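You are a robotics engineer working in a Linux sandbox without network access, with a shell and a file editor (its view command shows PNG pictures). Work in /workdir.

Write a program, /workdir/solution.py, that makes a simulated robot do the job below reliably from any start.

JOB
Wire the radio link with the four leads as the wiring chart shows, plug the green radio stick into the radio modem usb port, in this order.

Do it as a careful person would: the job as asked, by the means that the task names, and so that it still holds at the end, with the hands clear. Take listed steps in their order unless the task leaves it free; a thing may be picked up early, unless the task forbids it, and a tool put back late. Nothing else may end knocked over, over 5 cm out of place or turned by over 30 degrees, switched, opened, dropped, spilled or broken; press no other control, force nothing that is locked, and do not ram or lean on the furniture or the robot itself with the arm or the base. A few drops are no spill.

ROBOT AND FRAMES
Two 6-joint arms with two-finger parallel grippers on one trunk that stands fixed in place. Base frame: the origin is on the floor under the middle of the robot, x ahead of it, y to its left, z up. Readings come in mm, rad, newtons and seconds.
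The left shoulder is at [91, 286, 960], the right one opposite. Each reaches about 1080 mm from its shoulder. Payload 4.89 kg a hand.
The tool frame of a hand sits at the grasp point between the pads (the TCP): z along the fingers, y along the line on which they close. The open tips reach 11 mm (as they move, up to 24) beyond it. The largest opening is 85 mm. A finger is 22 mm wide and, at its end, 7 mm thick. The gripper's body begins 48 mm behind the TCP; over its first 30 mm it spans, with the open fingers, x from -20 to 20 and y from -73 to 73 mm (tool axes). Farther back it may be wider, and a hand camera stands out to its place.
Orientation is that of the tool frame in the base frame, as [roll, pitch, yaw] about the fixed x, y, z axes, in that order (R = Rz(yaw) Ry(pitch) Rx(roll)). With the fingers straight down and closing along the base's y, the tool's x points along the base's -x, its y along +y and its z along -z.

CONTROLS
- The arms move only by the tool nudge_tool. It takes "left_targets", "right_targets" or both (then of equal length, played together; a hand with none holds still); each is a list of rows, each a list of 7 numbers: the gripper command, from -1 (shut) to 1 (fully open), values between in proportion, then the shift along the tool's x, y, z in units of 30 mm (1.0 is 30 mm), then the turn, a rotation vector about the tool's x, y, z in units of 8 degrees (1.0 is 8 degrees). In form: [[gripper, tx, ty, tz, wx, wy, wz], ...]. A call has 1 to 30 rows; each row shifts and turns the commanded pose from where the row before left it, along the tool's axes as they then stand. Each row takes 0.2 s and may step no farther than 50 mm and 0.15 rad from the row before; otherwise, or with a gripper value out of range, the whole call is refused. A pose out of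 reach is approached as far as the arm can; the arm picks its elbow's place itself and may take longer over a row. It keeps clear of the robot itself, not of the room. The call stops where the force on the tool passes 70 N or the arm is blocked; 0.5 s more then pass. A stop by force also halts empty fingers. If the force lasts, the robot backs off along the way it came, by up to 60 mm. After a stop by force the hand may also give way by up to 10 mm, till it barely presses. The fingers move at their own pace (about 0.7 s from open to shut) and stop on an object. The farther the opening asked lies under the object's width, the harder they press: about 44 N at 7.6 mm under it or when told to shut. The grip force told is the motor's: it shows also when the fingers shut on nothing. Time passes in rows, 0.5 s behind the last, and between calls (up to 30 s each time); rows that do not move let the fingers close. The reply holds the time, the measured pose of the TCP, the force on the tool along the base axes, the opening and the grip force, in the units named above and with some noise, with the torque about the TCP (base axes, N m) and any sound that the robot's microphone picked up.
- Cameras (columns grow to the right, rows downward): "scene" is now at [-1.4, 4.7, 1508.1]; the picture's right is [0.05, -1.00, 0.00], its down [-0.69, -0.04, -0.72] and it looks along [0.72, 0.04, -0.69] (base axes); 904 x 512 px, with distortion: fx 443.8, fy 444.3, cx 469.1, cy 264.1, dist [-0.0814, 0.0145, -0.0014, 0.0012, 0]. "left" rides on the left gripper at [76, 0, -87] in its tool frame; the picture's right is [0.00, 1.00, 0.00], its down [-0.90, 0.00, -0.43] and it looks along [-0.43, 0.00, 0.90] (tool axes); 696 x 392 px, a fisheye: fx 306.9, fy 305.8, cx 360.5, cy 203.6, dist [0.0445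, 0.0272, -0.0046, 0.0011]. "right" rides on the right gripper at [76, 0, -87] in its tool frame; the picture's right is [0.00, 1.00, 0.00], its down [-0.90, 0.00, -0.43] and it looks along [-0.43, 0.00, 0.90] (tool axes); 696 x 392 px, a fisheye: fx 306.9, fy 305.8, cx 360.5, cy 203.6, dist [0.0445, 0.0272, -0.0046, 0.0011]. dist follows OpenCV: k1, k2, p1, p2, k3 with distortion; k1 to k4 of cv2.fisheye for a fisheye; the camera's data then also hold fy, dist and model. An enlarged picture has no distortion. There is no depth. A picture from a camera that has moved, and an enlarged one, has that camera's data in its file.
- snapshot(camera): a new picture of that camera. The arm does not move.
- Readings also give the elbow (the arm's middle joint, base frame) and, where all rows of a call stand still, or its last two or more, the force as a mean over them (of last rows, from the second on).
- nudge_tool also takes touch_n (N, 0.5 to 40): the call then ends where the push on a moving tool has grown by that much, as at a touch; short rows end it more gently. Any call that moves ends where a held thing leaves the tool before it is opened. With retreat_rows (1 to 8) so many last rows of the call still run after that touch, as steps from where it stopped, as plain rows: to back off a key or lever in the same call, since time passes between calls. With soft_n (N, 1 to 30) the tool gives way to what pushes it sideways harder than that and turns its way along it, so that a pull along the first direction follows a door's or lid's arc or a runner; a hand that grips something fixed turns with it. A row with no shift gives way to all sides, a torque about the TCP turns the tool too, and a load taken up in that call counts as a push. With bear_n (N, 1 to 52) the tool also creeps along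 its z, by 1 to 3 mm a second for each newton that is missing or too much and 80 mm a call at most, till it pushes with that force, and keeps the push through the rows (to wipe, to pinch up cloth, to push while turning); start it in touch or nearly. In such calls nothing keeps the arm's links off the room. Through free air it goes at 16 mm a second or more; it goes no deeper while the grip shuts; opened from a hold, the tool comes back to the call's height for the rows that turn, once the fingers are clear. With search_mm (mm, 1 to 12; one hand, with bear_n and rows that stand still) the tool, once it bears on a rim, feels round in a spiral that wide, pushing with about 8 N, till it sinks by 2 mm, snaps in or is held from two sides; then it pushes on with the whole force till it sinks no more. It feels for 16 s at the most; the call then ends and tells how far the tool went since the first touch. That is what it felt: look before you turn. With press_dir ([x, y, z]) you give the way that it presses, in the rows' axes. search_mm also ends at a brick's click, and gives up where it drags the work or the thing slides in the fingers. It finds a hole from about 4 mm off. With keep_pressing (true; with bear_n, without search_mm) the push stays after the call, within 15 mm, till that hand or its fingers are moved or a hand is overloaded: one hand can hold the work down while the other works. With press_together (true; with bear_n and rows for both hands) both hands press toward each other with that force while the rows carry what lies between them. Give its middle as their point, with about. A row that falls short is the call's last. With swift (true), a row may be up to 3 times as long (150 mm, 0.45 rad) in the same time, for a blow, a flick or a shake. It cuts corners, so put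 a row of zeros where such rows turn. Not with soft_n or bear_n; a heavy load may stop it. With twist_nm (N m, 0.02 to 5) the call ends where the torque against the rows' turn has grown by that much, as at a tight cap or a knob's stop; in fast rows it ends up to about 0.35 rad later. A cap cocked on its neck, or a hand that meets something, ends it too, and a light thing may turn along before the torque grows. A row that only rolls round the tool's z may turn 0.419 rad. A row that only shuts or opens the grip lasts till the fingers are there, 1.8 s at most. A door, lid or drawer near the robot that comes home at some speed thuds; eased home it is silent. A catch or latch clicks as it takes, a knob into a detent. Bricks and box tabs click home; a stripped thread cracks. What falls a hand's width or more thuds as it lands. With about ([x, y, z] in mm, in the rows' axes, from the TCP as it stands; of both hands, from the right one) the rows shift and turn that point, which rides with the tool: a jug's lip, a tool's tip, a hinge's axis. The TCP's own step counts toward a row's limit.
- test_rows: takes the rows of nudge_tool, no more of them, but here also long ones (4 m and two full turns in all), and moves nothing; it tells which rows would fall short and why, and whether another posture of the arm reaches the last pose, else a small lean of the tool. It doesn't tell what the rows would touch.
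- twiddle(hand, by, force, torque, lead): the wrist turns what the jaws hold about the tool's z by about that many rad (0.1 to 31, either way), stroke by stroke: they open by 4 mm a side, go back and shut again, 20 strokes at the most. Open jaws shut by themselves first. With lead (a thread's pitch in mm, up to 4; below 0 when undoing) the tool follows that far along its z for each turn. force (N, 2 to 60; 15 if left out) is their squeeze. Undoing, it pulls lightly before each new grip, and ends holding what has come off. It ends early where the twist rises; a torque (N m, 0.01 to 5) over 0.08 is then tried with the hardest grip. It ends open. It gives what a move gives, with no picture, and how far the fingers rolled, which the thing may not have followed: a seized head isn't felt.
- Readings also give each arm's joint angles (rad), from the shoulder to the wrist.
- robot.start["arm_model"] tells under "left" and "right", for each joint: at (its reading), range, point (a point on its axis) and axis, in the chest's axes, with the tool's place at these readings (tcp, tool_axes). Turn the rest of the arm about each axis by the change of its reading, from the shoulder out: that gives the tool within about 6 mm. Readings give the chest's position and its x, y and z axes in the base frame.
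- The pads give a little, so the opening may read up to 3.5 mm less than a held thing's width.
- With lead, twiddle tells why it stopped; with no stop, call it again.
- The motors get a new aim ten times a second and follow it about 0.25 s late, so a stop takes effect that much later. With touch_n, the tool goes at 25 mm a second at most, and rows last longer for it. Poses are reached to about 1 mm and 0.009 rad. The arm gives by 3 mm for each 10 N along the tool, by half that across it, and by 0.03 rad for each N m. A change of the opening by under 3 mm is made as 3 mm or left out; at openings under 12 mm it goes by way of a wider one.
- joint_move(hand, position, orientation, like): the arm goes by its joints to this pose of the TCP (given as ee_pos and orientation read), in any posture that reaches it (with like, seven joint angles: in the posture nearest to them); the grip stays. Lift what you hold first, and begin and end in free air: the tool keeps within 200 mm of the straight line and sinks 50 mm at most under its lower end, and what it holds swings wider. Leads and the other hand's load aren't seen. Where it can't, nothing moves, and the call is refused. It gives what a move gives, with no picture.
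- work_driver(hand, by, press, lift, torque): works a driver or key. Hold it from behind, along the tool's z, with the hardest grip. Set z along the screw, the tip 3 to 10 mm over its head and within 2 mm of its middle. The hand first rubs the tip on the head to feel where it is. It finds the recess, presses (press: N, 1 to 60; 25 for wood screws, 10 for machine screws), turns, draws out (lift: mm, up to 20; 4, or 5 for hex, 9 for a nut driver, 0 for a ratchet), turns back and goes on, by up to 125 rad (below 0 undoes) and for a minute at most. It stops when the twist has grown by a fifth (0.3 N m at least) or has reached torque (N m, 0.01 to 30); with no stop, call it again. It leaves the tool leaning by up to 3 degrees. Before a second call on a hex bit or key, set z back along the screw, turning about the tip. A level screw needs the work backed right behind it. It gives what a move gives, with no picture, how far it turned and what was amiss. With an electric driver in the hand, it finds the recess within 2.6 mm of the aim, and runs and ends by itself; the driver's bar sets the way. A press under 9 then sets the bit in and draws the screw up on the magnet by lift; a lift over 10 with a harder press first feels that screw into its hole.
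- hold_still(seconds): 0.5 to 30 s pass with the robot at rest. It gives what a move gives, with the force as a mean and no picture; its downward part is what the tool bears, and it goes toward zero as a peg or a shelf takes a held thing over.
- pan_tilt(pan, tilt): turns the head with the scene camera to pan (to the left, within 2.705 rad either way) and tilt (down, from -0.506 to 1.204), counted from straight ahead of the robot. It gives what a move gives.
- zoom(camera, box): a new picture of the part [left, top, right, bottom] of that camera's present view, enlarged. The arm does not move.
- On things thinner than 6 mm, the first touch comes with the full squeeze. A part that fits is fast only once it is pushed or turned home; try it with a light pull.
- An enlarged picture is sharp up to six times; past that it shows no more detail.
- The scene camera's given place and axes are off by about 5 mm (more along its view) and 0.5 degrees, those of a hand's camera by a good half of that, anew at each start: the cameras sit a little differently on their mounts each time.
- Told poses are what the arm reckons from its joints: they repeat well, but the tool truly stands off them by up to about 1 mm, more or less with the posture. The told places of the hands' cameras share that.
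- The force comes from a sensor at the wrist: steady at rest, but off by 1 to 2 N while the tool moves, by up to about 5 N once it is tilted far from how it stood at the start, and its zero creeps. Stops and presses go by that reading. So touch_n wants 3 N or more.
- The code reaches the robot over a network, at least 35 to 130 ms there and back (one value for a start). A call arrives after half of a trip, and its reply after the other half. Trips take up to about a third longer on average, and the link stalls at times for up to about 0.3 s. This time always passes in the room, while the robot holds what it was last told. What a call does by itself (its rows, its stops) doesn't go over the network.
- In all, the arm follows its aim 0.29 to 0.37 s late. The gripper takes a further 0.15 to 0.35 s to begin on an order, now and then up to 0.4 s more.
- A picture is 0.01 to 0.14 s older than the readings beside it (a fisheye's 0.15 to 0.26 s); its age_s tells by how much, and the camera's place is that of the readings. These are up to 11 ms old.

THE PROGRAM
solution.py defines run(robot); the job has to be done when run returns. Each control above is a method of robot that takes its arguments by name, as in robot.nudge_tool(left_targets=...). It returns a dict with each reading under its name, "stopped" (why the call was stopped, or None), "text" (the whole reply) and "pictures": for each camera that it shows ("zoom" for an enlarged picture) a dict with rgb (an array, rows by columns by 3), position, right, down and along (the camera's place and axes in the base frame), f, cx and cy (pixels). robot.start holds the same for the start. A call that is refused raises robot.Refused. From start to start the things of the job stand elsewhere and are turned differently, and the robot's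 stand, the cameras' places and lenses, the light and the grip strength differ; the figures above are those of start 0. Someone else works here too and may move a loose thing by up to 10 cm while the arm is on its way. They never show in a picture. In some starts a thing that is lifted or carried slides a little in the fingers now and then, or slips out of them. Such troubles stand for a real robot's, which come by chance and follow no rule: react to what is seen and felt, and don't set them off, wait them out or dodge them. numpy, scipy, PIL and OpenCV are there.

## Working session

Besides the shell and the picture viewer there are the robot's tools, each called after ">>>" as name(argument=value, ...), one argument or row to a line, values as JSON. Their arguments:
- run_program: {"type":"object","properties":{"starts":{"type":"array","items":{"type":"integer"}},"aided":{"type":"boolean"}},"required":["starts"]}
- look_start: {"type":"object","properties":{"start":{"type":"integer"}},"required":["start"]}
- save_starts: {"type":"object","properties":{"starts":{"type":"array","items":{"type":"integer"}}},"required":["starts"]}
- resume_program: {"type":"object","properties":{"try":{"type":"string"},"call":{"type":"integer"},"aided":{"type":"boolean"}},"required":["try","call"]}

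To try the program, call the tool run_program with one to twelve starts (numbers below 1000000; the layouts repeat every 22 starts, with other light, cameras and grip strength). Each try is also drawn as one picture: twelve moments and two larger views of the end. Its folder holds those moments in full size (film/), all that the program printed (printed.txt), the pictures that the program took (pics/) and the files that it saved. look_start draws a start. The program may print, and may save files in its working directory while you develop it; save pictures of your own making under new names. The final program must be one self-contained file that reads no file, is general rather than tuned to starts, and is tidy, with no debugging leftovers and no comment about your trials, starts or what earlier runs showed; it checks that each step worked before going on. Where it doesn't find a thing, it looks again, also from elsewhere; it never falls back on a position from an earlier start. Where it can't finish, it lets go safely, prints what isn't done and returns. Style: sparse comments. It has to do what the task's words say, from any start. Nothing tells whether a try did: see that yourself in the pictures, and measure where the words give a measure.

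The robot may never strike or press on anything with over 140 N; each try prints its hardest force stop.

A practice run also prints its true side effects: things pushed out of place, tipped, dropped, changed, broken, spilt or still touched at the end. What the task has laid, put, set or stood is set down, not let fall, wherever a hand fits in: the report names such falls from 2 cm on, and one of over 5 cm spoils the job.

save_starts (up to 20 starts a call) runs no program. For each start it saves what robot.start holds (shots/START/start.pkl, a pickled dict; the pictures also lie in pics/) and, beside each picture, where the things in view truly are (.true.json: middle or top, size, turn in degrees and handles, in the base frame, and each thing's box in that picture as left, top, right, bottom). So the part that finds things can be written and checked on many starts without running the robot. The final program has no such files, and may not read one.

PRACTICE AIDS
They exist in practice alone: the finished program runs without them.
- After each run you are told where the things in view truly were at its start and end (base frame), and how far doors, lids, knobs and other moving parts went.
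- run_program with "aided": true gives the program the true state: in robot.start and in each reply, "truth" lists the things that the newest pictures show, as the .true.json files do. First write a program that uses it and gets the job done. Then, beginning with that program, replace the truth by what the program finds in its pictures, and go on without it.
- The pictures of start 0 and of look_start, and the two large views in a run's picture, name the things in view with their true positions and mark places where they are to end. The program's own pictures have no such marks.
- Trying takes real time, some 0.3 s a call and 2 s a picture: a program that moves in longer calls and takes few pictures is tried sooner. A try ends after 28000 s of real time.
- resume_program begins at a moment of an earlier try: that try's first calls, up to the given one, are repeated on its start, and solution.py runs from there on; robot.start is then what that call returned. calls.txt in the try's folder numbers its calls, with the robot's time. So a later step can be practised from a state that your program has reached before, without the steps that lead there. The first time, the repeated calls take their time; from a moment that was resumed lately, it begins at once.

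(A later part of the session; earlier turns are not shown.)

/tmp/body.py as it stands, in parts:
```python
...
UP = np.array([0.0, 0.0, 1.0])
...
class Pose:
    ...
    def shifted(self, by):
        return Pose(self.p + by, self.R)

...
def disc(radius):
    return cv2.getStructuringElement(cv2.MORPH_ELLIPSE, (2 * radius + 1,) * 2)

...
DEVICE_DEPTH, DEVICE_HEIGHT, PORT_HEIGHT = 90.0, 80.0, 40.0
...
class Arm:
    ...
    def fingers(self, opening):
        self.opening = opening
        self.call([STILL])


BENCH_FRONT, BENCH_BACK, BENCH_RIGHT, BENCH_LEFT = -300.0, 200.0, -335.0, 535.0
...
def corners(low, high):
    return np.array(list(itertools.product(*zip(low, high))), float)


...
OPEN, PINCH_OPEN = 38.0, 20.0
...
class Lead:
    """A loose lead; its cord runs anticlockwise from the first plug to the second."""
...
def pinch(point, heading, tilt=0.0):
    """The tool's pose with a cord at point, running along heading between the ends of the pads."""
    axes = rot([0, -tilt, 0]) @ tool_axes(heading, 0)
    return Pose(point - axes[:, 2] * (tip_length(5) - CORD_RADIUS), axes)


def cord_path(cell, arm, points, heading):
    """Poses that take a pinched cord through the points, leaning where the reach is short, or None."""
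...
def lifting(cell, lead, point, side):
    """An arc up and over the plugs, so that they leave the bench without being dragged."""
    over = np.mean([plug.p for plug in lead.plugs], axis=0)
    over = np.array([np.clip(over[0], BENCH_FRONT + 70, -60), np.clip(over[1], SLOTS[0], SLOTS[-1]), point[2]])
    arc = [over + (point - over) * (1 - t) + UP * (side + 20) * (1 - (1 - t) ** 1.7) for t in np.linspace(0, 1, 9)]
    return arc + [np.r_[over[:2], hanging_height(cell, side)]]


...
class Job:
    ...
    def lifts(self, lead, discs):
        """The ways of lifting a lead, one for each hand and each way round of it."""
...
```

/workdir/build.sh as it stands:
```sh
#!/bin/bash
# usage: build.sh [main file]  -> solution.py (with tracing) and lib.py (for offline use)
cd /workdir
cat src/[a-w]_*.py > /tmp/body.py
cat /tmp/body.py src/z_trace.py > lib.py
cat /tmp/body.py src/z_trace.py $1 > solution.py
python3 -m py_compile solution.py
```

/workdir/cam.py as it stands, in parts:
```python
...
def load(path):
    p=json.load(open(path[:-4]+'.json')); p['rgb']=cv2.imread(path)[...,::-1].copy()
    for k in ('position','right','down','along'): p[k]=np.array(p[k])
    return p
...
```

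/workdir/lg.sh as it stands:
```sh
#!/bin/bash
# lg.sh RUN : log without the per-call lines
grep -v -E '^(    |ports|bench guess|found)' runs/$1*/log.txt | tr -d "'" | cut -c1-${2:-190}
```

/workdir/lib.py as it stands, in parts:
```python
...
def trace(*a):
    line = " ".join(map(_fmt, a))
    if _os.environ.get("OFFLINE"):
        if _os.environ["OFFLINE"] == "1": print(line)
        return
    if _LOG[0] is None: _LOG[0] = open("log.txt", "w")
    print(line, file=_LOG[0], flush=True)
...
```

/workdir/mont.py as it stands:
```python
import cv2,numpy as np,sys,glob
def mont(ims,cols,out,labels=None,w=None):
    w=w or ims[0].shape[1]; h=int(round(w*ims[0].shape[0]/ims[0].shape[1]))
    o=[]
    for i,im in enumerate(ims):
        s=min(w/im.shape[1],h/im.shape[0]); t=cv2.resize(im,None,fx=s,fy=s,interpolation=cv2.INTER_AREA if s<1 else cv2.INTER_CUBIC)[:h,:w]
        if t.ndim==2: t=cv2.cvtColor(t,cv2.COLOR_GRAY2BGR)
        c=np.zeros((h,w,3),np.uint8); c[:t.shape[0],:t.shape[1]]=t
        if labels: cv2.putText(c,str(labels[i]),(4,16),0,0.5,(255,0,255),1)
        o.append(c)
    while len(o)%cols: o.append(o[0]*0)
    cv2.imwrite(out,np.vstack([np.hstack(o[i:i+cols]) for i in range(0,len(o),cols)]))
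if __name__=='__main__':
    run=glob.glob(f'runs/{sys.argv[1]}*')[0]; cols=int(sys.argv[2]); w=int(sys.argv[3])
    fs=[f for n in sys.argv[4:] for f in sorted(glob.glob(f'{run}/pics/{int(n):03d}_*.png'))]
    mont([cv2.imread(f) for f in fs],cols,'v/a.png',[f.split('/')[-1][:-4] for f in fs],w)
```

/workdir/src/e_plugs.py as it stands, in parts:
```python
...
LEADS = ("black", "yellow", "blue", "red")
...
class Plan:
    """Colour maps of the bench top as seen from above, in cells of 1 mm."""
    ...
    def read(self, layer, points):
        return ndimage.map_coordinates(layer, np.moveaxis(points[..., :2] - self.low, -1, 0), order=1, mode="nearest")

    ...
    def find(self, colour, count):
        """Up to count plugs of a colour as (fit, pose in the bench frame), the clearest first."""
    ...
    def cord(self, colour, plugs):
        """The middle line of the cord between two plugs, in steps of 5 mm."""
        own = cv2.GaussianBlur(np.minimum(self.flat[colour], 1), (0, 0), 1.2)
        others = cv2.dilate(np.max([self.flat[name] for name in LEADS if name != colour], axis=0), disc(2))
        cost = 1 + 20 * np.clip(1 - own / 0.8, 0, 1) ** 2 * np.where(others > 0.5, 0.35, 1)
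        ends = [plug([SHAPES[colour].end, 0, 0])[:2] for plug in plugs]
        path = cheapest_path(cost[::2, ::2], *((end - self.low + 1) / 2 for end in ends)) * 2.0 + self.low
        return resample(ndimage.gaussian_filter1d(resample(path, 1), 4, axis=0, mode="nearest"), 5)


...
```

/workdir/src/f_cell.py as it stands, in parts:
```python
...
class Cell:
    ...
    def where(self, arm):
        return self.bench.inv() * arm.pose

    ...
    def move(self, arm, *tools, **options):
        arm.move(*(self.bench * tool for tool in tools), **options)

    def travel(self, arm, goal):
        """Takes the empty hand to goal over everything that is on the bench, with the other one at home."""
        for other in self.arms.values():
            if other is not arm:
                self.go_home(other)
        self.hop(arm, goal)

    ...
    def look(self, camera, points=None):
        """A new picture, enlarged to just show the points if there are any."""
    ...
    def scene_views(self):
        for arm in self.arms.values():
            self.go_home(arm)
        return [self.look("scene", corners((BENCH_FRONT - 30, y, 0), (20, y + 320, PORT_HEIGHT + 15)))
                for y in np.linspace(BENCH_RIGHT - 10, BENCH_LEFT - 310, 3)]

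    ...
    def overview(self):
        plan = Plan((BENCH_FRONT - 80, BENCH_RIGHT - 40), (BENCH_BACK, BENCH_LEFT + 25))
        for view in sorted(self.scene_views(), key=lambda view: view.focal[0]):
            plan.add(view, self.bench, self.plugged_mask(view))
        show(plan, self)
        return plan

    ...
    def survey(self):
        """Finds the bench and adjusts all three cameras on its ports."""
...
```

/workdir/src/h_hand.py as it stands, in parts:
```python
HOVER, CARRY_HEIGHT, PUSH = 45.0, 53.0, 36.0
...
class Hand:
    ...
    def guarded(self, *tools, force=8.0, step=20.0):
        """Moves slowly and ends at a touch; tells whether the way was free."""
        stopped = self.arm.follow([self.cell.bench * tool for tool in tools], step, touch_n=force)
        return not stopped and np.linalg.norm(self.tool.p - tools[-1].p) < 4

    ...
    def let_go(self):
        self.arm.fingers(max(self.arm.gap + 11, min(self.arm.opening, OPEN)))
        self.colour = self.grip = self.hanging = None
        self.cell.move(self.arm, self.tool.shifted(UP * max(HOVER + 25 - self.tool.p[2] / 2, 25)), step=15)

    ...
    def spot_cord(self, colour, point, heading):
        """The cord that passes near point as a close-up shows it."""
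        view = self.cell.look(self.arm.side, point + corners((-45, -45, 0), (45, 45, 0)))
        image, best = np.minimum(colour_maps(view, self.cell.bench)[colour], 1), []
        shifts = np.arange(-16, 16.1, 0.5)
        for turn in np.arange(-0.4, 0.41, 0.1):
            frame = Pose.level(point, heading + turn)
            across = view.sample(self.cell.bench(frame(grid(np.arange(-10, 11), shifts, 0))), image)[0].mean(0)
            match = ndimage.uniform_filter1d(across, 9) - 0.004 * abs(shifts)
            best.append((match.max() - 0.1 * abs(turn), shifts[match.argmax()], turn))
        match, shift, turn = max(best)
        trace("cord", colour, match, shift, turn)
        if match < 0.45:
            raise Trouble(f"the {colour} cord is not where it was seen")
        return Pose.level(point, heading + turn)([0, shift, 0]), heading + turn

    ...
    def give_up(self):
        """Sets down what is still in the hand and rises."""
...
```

View /workdir/v/a.png

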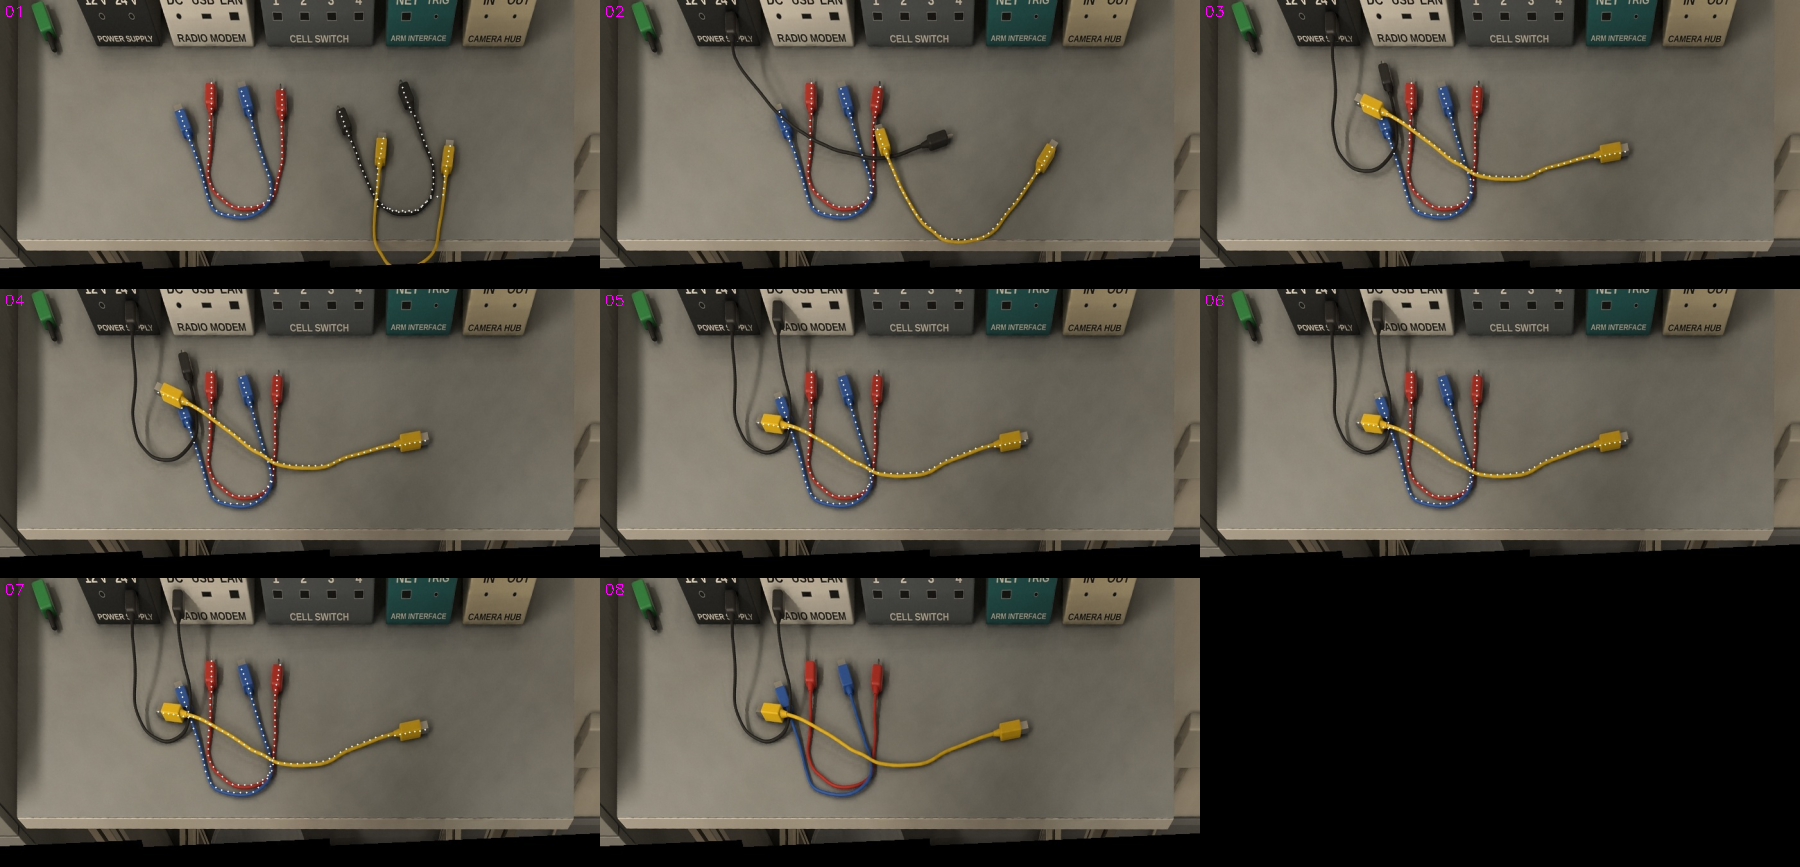

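```bash
cd /workdir && grep -A5 '^pinched' runs/011_start7/log.txt | grep -o 'gap [0-9.]*\|pinched [0-9.]*' | tr '\n' ' '; python3 - <<'E'
s=open('src/e_plugs.py').read()
s=s.replace('''        cost = 1 + 20 * np.clip(1 - own / 0.8, 0, 1) ** 2 * np.where(others > 0.5, 0.35, 1)
''','''        crossing = (others > 0.5) & (cv2.dilate(own, disc(7)) > 0.5)
        cost = 1 + 25 * np.clip(1 - own / 0.8, 0, 1) ** 2 * np.where(crossing, 0.35, 1)
''')
open('src/e_plugs.py','w').write(s)
s=open('src/f_cell.py').read()
s=s.replace("corners((BENCH_FRONT - 30, y, 0), (20, y + 320, PORT_HEIGHT + 15))","corners((BENCH_FRONT - 80, y, 0), (20, y + 320, PORT_HEIGHT + 15))")
s=s.replace("Plan((BENCH_FRONT - 80,","Plan((BENCH_FRONT - 100,")
open('src/f_cell.py','w').write(s)
E
cat > src/x_hang.py <<'E'


def run(robot):
    job = Job(robot); cell = job.cell
    cell.survey()
    def pic(name, cam="scene", pts=None):
        v = cell.look(cam, pts); cv2.imwrite(name + ".jpg", v.rgb[..., ::-1])
    def truth():
        cell.look("scene", corners((-380, -330, 0), (20, 520, 50)))
        for t in _TRUTH:
            if "lead" in t["name"]: trace("T", t["name"][:6], np.array(t["centre"]), np.array(t["size"]))
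    for rnd in range(2):
        plan = cell.overview(); truth()
        leads = {c: Lead(plan, c, job.find(plan, c, 2, [])) for c in LEADS}
        for c, slot, full, t0, t1, depth in (("blue", 370, 1, 0, 0, -3), ("red", 200, 0, 0, 45, -3), ("black", 20, 1, 0, 45, -3), ("yellow", -190, 1, -15, 25, -3)):
            lead = leads[c]
            side, hand, flip, point, heading, lift = job.lifts(lead, np.zeros((0, 3)))[0]
            hand = job.hands[c == "yellow"]; arm = hand.arm
            lift = cord_path(cell, arm, lifting(cell, lead, point, side), heading)
            lay = [pinch(np.array([-110, slot, 235]), flip - np.pi / 2, np.radians(t0))]
            for t in np.linspace(0, 1, 9):
                u = t * np.pi / 2
                a, h = (-110 - 150 * np.sin(u), 170 * np.cos(u)) if full else (-95 - 165 * t, 200 * (1 - t ** 1.7))
                lay.append(pinch(np.array([a, slot, h + 3.4 + t1 / 6]), flip - np.pi / 2, np.radians(t0 + (t1 - t0) * t)))
            trace("==", c, flip)
            try:
                arm.opening = PINCH_OPEN
                for _ in range(2):
                    cell.travel(arm, pinch(point, heading).shifted(UP * HOVER))
                    point, heading = hand.spot_cord(c, point, heading)
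                tool = pinch(point, heading)
                cell.move(arm, tool.shifted(UP * 12))
                hand.guarded(tool.shifted(UP * depth), force=3.5, step=4)
                arm.fingers(0)
                cell.move(arm, *lift[1:], step=20)
                cell.move(arm, lay[0], step=25)
                p = hand.tool.p
                pic(f"h{rnd}{c}", pts=corners((p[0] - 30, p[1] - 70, 190), (p[0] + 30, p[1] + 70, 260)))
                cell.move(arm, *lay[1:], step=15)
                hand.let_go()
            except Trouble as e:
                trace("TROUBLE", e); hand.give_up()
    cell.overview(); truth()
E
sed -i 's/shifts = np.arange(-16, 16.1, 0.5)/shifts = np.arange(-34, 34.1, 0.5)/; s/point + corners((-45, -45, 0), (45, 45, 0))/point + corners((-55, -55, 0), (55, 55, 0))/' src/h_hand.py; ./build.sh src/x_hang.py
```

```text
pinched 3.50 gap 2.40 gap 2.00 gap 1.10 gap 0.90 gap 12.10 pinched 4.00 gap 4.00 gap 4.00 gap 4.00 gap 4.00 gap 14.70 pinched 3.50 gap 3.30 gap 2.90 gap 2.40 gap 2.40 gap 13.20 pinched 3.50 gap 3.50 gap 3.50 gap 3.50 gap 3.50 gap 14.70 pinched 3.50 gap 3.50 gap 3.50 gap 3.50 gap 3.50 gap 14.70 pinched 2.90 gap 2.90 gap 2.90 gap 2.90 gap 2.90 gap 13.60 
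```

>>> run_program(
  starts=[7],
  aided=true,
)

```text
start 7: the program crashed; ended at 58 s after 32 calls; force stops 0; side effects: none; picture: runs/012_start7/film.png
truly, at the start (base frame, mm): blue network lead middle [719.0, 354.0, 743.0]; blue network plug middle [815.0, 423.0, 747.0], turned -81.0 degrees; blue network plug middle [832.0, 320.0, 747.0], turned -81.0 degrees; red trigger lead middle [716.0, 227.0, 743.0]; red trigger plug middle [831.0, 259.0, 747.0], turned -100.0 degrees; red trigger plug middle [812.0, 156.0, 747.0], turned -100.0 degrees; black power lead middle [701.0, 38.0, 743.0]; black power plug middle [818.0, 47.0, 747.0], turned -112.0 degrees; black power plug middle [779.0, -50.0, 747.0], turned -112.0 degrees; yellow network lead middle [690.0, -214.0, 743.0]; yellow network plug middle [765.0, -122.0, 747.0], turned -65.0 degrees; yellow network plug middle [809.0, -217.0, 747.0], turned -65.0 degrees; green radio stick middle [876.0, 482.0, 748.0], turned -96.0 degrees; yellow cleaning cloth middle [819.0, 708.0, 851.0], its own corners [[948.0, 849.0, 851.0], [688.0, 839.0, 851.0], [695.0, 576.0, 851.0], [954.0, 586.0, 852.0]], 100% lying open
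truly, at the end (base frame, mm): blue network lead middle [719.0, 354.0, 743.0]; blue network plug middle [815.0, 423.0, 747.0], turned -81.0 degrees; blue network plug middle [832.0, 320.0, 747.0], turned -81.0 degrees; red trigger lead middle [716.0, 227.0, 743.0]; red trigger plug middle [831.0, 259.0, 747.0], turned -100.0 degrees; red trigger plug middle [812.0, 156.0, 747.0], turned -100.0 degrees; black power lead middle [701.0, 38.0, 743.0]; black power plug middle [818.0, 47.0, 747.0], turned -112.0 degrees; black power plug middle [779.0, -50.0, 747.0], turned -112.0 degrees; yellow network lead middle [690.0, -214.0, 743.0]; yellow network plug middle [765.0, -122.0, 747.0], turned -65.0 degrees; yellow network plug middle [809.0, -217.0, 747.0], turned -65.0 degrees; green radio stick middle [876.0, 482.0, 748.0], turned -96.0 degrees; radio modem usb port middle [901.0, 227.0, 780.0], turned -90.0 degrees
Traceback (most recent call last):
  File "solution.py", line 1436, in run
    plan = cell.overview(); truth()
                            ~~~~~^^
  File "solution.py", line 1434, in truth
    if "lead" in t["name"]: trace("T", t["name"][:6], np.array(t["centre"]), np.array(t["size"]))
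                                                                                      ~^^^^^^^^
KeyError: 'size'
```

```bash
cd /workdir && python3 -c "
import json
for t in json.load(open('shots/7/pics/000_scene.true.json'))['things'][:3]: print(t)"; sed -i 's/, np.array(t\["size"\]))/)/' src/x_hang.py; ./build.sh src/x_hang.py
```

```text
{'name': 'blue network lead', 'centre': [719.0, 354.0, 743.0], 'corners': [[676.0, 308.0, 742.0], [807.0, 316.0, 747.0], [790.0, 419.0, 747.0], [676.0, 395.0, 742.0]], 'top_z': 747.0, 'box': [326, 270, 371, 312]}
{'name': 'blue network plug', 'centre': [815.0, 423.0, 747.0], 'size': [16.0, 15.0, 55.0], 'yaw': -81.0, 'tilt': 90, 'foot_top_z': [740.0, 755.0], 'box': [329, 259, 338, 272]}
{'name': 'blue network plug', 'centre': [832.0, 320.0, 747.0], 'size': [16.0, 15.0, 55.0], 'yaw': -81.0, 'tilt': 90, 'foot_top_z': [740.0, 755.0], 'box': [367, 257, 374, 270]}
```

>>> run_program(
  starts=[7],
  aided=true,
)

```text
start 7: the program ran to its end; ended at 288 s after 148 calls; force stops 0; side effects: rl red lead is still touched; picture: runs/013_start7/film.png
truly, at the start (base frame, mm): blue network lead middle [719.0, 354.0, 743.0]; blue network plug middle [815.0, 423.0, 747.0], turned -81.0 degrees; blue network plug middle [832.0, 320.0, 747.0], turned -81.0 degrees; red trigger lead middle [716.0, 227.0, 743.0]; red trigger plug middle [831.0, 259.0, 747.0], turned -100.0 degrees; red trigger plug middle [812.0, 156.0, 747.0], turned -100.0 degrees; black power lead middle [701.0, 38.0, 743.0]; black power plug middle [818.0, 47.0, 747.0], turned -112.0 degrees; black power plug middle [779.0, -50.0, 747.0], turned -112.0 degrees; yellow network lead middle [690.0, -214.0, 743.0]; yellow network plug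 middle [765.0, -122.0, 747.0], turned -65.0 degrees; yellow network plug middle [809.0, -217.0, 747.0], turned -65.0 degrees; green radio stick middle [876.0, 482.0, 748.0], turned -96.0 degrees; yellow cleaning cloth middle [819.0, 708.0, 851.0], its own corners [[948.0, 849.0, 851.0], [688.0, 839.0, 851.0], [695.0, 576.0, 851.0], [954.0, 586.0, 852.0]], 100% lying open
truly, at the end (base frame, mm): blue network lead middle [672.0, 365.0, 746.0]; blue network plug middle [780.0, 417.0, 747.0], turned -95.0 degrees; blue network plug middle [773.0, 317.0, 747.0], turned -79.0 degrees; red trigger lead middle [460.0, 478.0, 1082.0]; red trigger plug middle [428.0, 480.0, 966.0], turned 38.0 degrees; red trigger plug middle [491.0, 504.0, 989.0], turned 4.0 degrees; black power lead middle [684.0, 68.0, 743.0]; black power plug middle [789.0, 78.0, 747.0], turned -112.0 degrees; black power plug middle [779.0, -5.0, 747.0], turned -106.0 degrees; yellow network lead middle [683.0, -193.0, 744.0]; yellow network plug middle [795.0, -149.0, 747.0], turned -97.0 degrees; yellow network plug middle [782.0, -242.0, 747.0], turned -81.0 degrees; green radio stick middle [876.0, 482.0, 748.0], turned -96.0 degrees; radio modem usb port middle [901.0, 227.0, 780.0], turned -90.0 degrees
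```

```bash
cd /workdir; ./lg.sh 013_start7; grep -A5 'gap [34]\.[0-9]* $' runs/013_start7/log.txt | grep -o 'gap [0-9.]*' | tr -d 'gap\n'; python3 - <<'E'
import cv2,glob,numpy as np
from mont import mont
fs=sorted(glob.glob('runs/013_start7/h*.jpg'))
mont([cv2.imread(f) for f in fs],4,'v/b.png',[f.split('/')[-1] for f in fs],400)
mont([cv2.imread(f) for f in sorted(glob.glob('runs/013_start7/over*.jpg'))],2,'v/a.png',None,800)
cv2.imwrite('v/a.png',np.vstack([cv2.imread('v/a.png'),cv2.imread('v/b.png')]))
E
```

```text
bench [895.0 0.6 740.7] -0.07 [-4.9 -0.6 -10.3 2.6 11.6 -5.5] [1.7 -0.2 3.6 -3.2 -1.9 -4.2] [-1.2 3.8 -2.0 -2.7 0.9 -6.5]
overview 1
T blue n [719.0 354.0 743.0]
T red tr [716.0 227.0 743.0]
T black  [701.0 38.0 743.0]
T yellow [690.0 -214.0 743.0]
== blue 0
cord blue 0.95 0.00 -0.10
cord blue 0.96 -0.50 -0.00
== red 0
cord red 0.94 1.00 -0.00
cord red 0.95 0.00 -0.00
== black 0
cord black 0.88 3.00 -0.00
cord black 0.91 0.00 -0.00
== yellow 0
cord yellow 0.93 3.50 -0.10
cord yellow 0.96 0.00 -0.00
overview 2
T blue n [670.0 367.0 746.0]
T red tr [671.0 155.0 748.0]
T black  [686.0 18.0 743.0]
T yellow [687.0 -190.0 744.0]
== blue 0
cord blue 0.93 -6.50 -0.20
cord blue 0.97 -1.00 -0.00
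== red 0
cord red 0.91 -13.50 -0.10
cord red 0.97 0.50 -0.00
== black 0
cord black 0.91 2.00 -0.00
cord black 0.93 0.00 -0.00
== yellow 0
cord yellow 0.95 1.00 0.10
cord yellow 0.97 0.00 -0.00
overview 3
T blue n [672.0 365.0 746.0]
T red tr [460.0 478.0 1082.0]
T black  [684.0 68.0 743.0]
T yellow [683.0 -193.0 744.0]
 3.50 3.30 3.30 3.30 14.10 14.10 20.00 3.50 3.50 3.50 3.30 14.30 14.30 20.50 3.50 3.50 3.50 3.50 14.70 14.70 14.70 20.00 4.00 3.50 3.50 4.00 14.70 14.70 14.70 3.50 3.50 3.50 3.30 14.30 14.30 14.30 20.00 3.50 3.50 3.50 3.50 14.70 14.70 14.70
```

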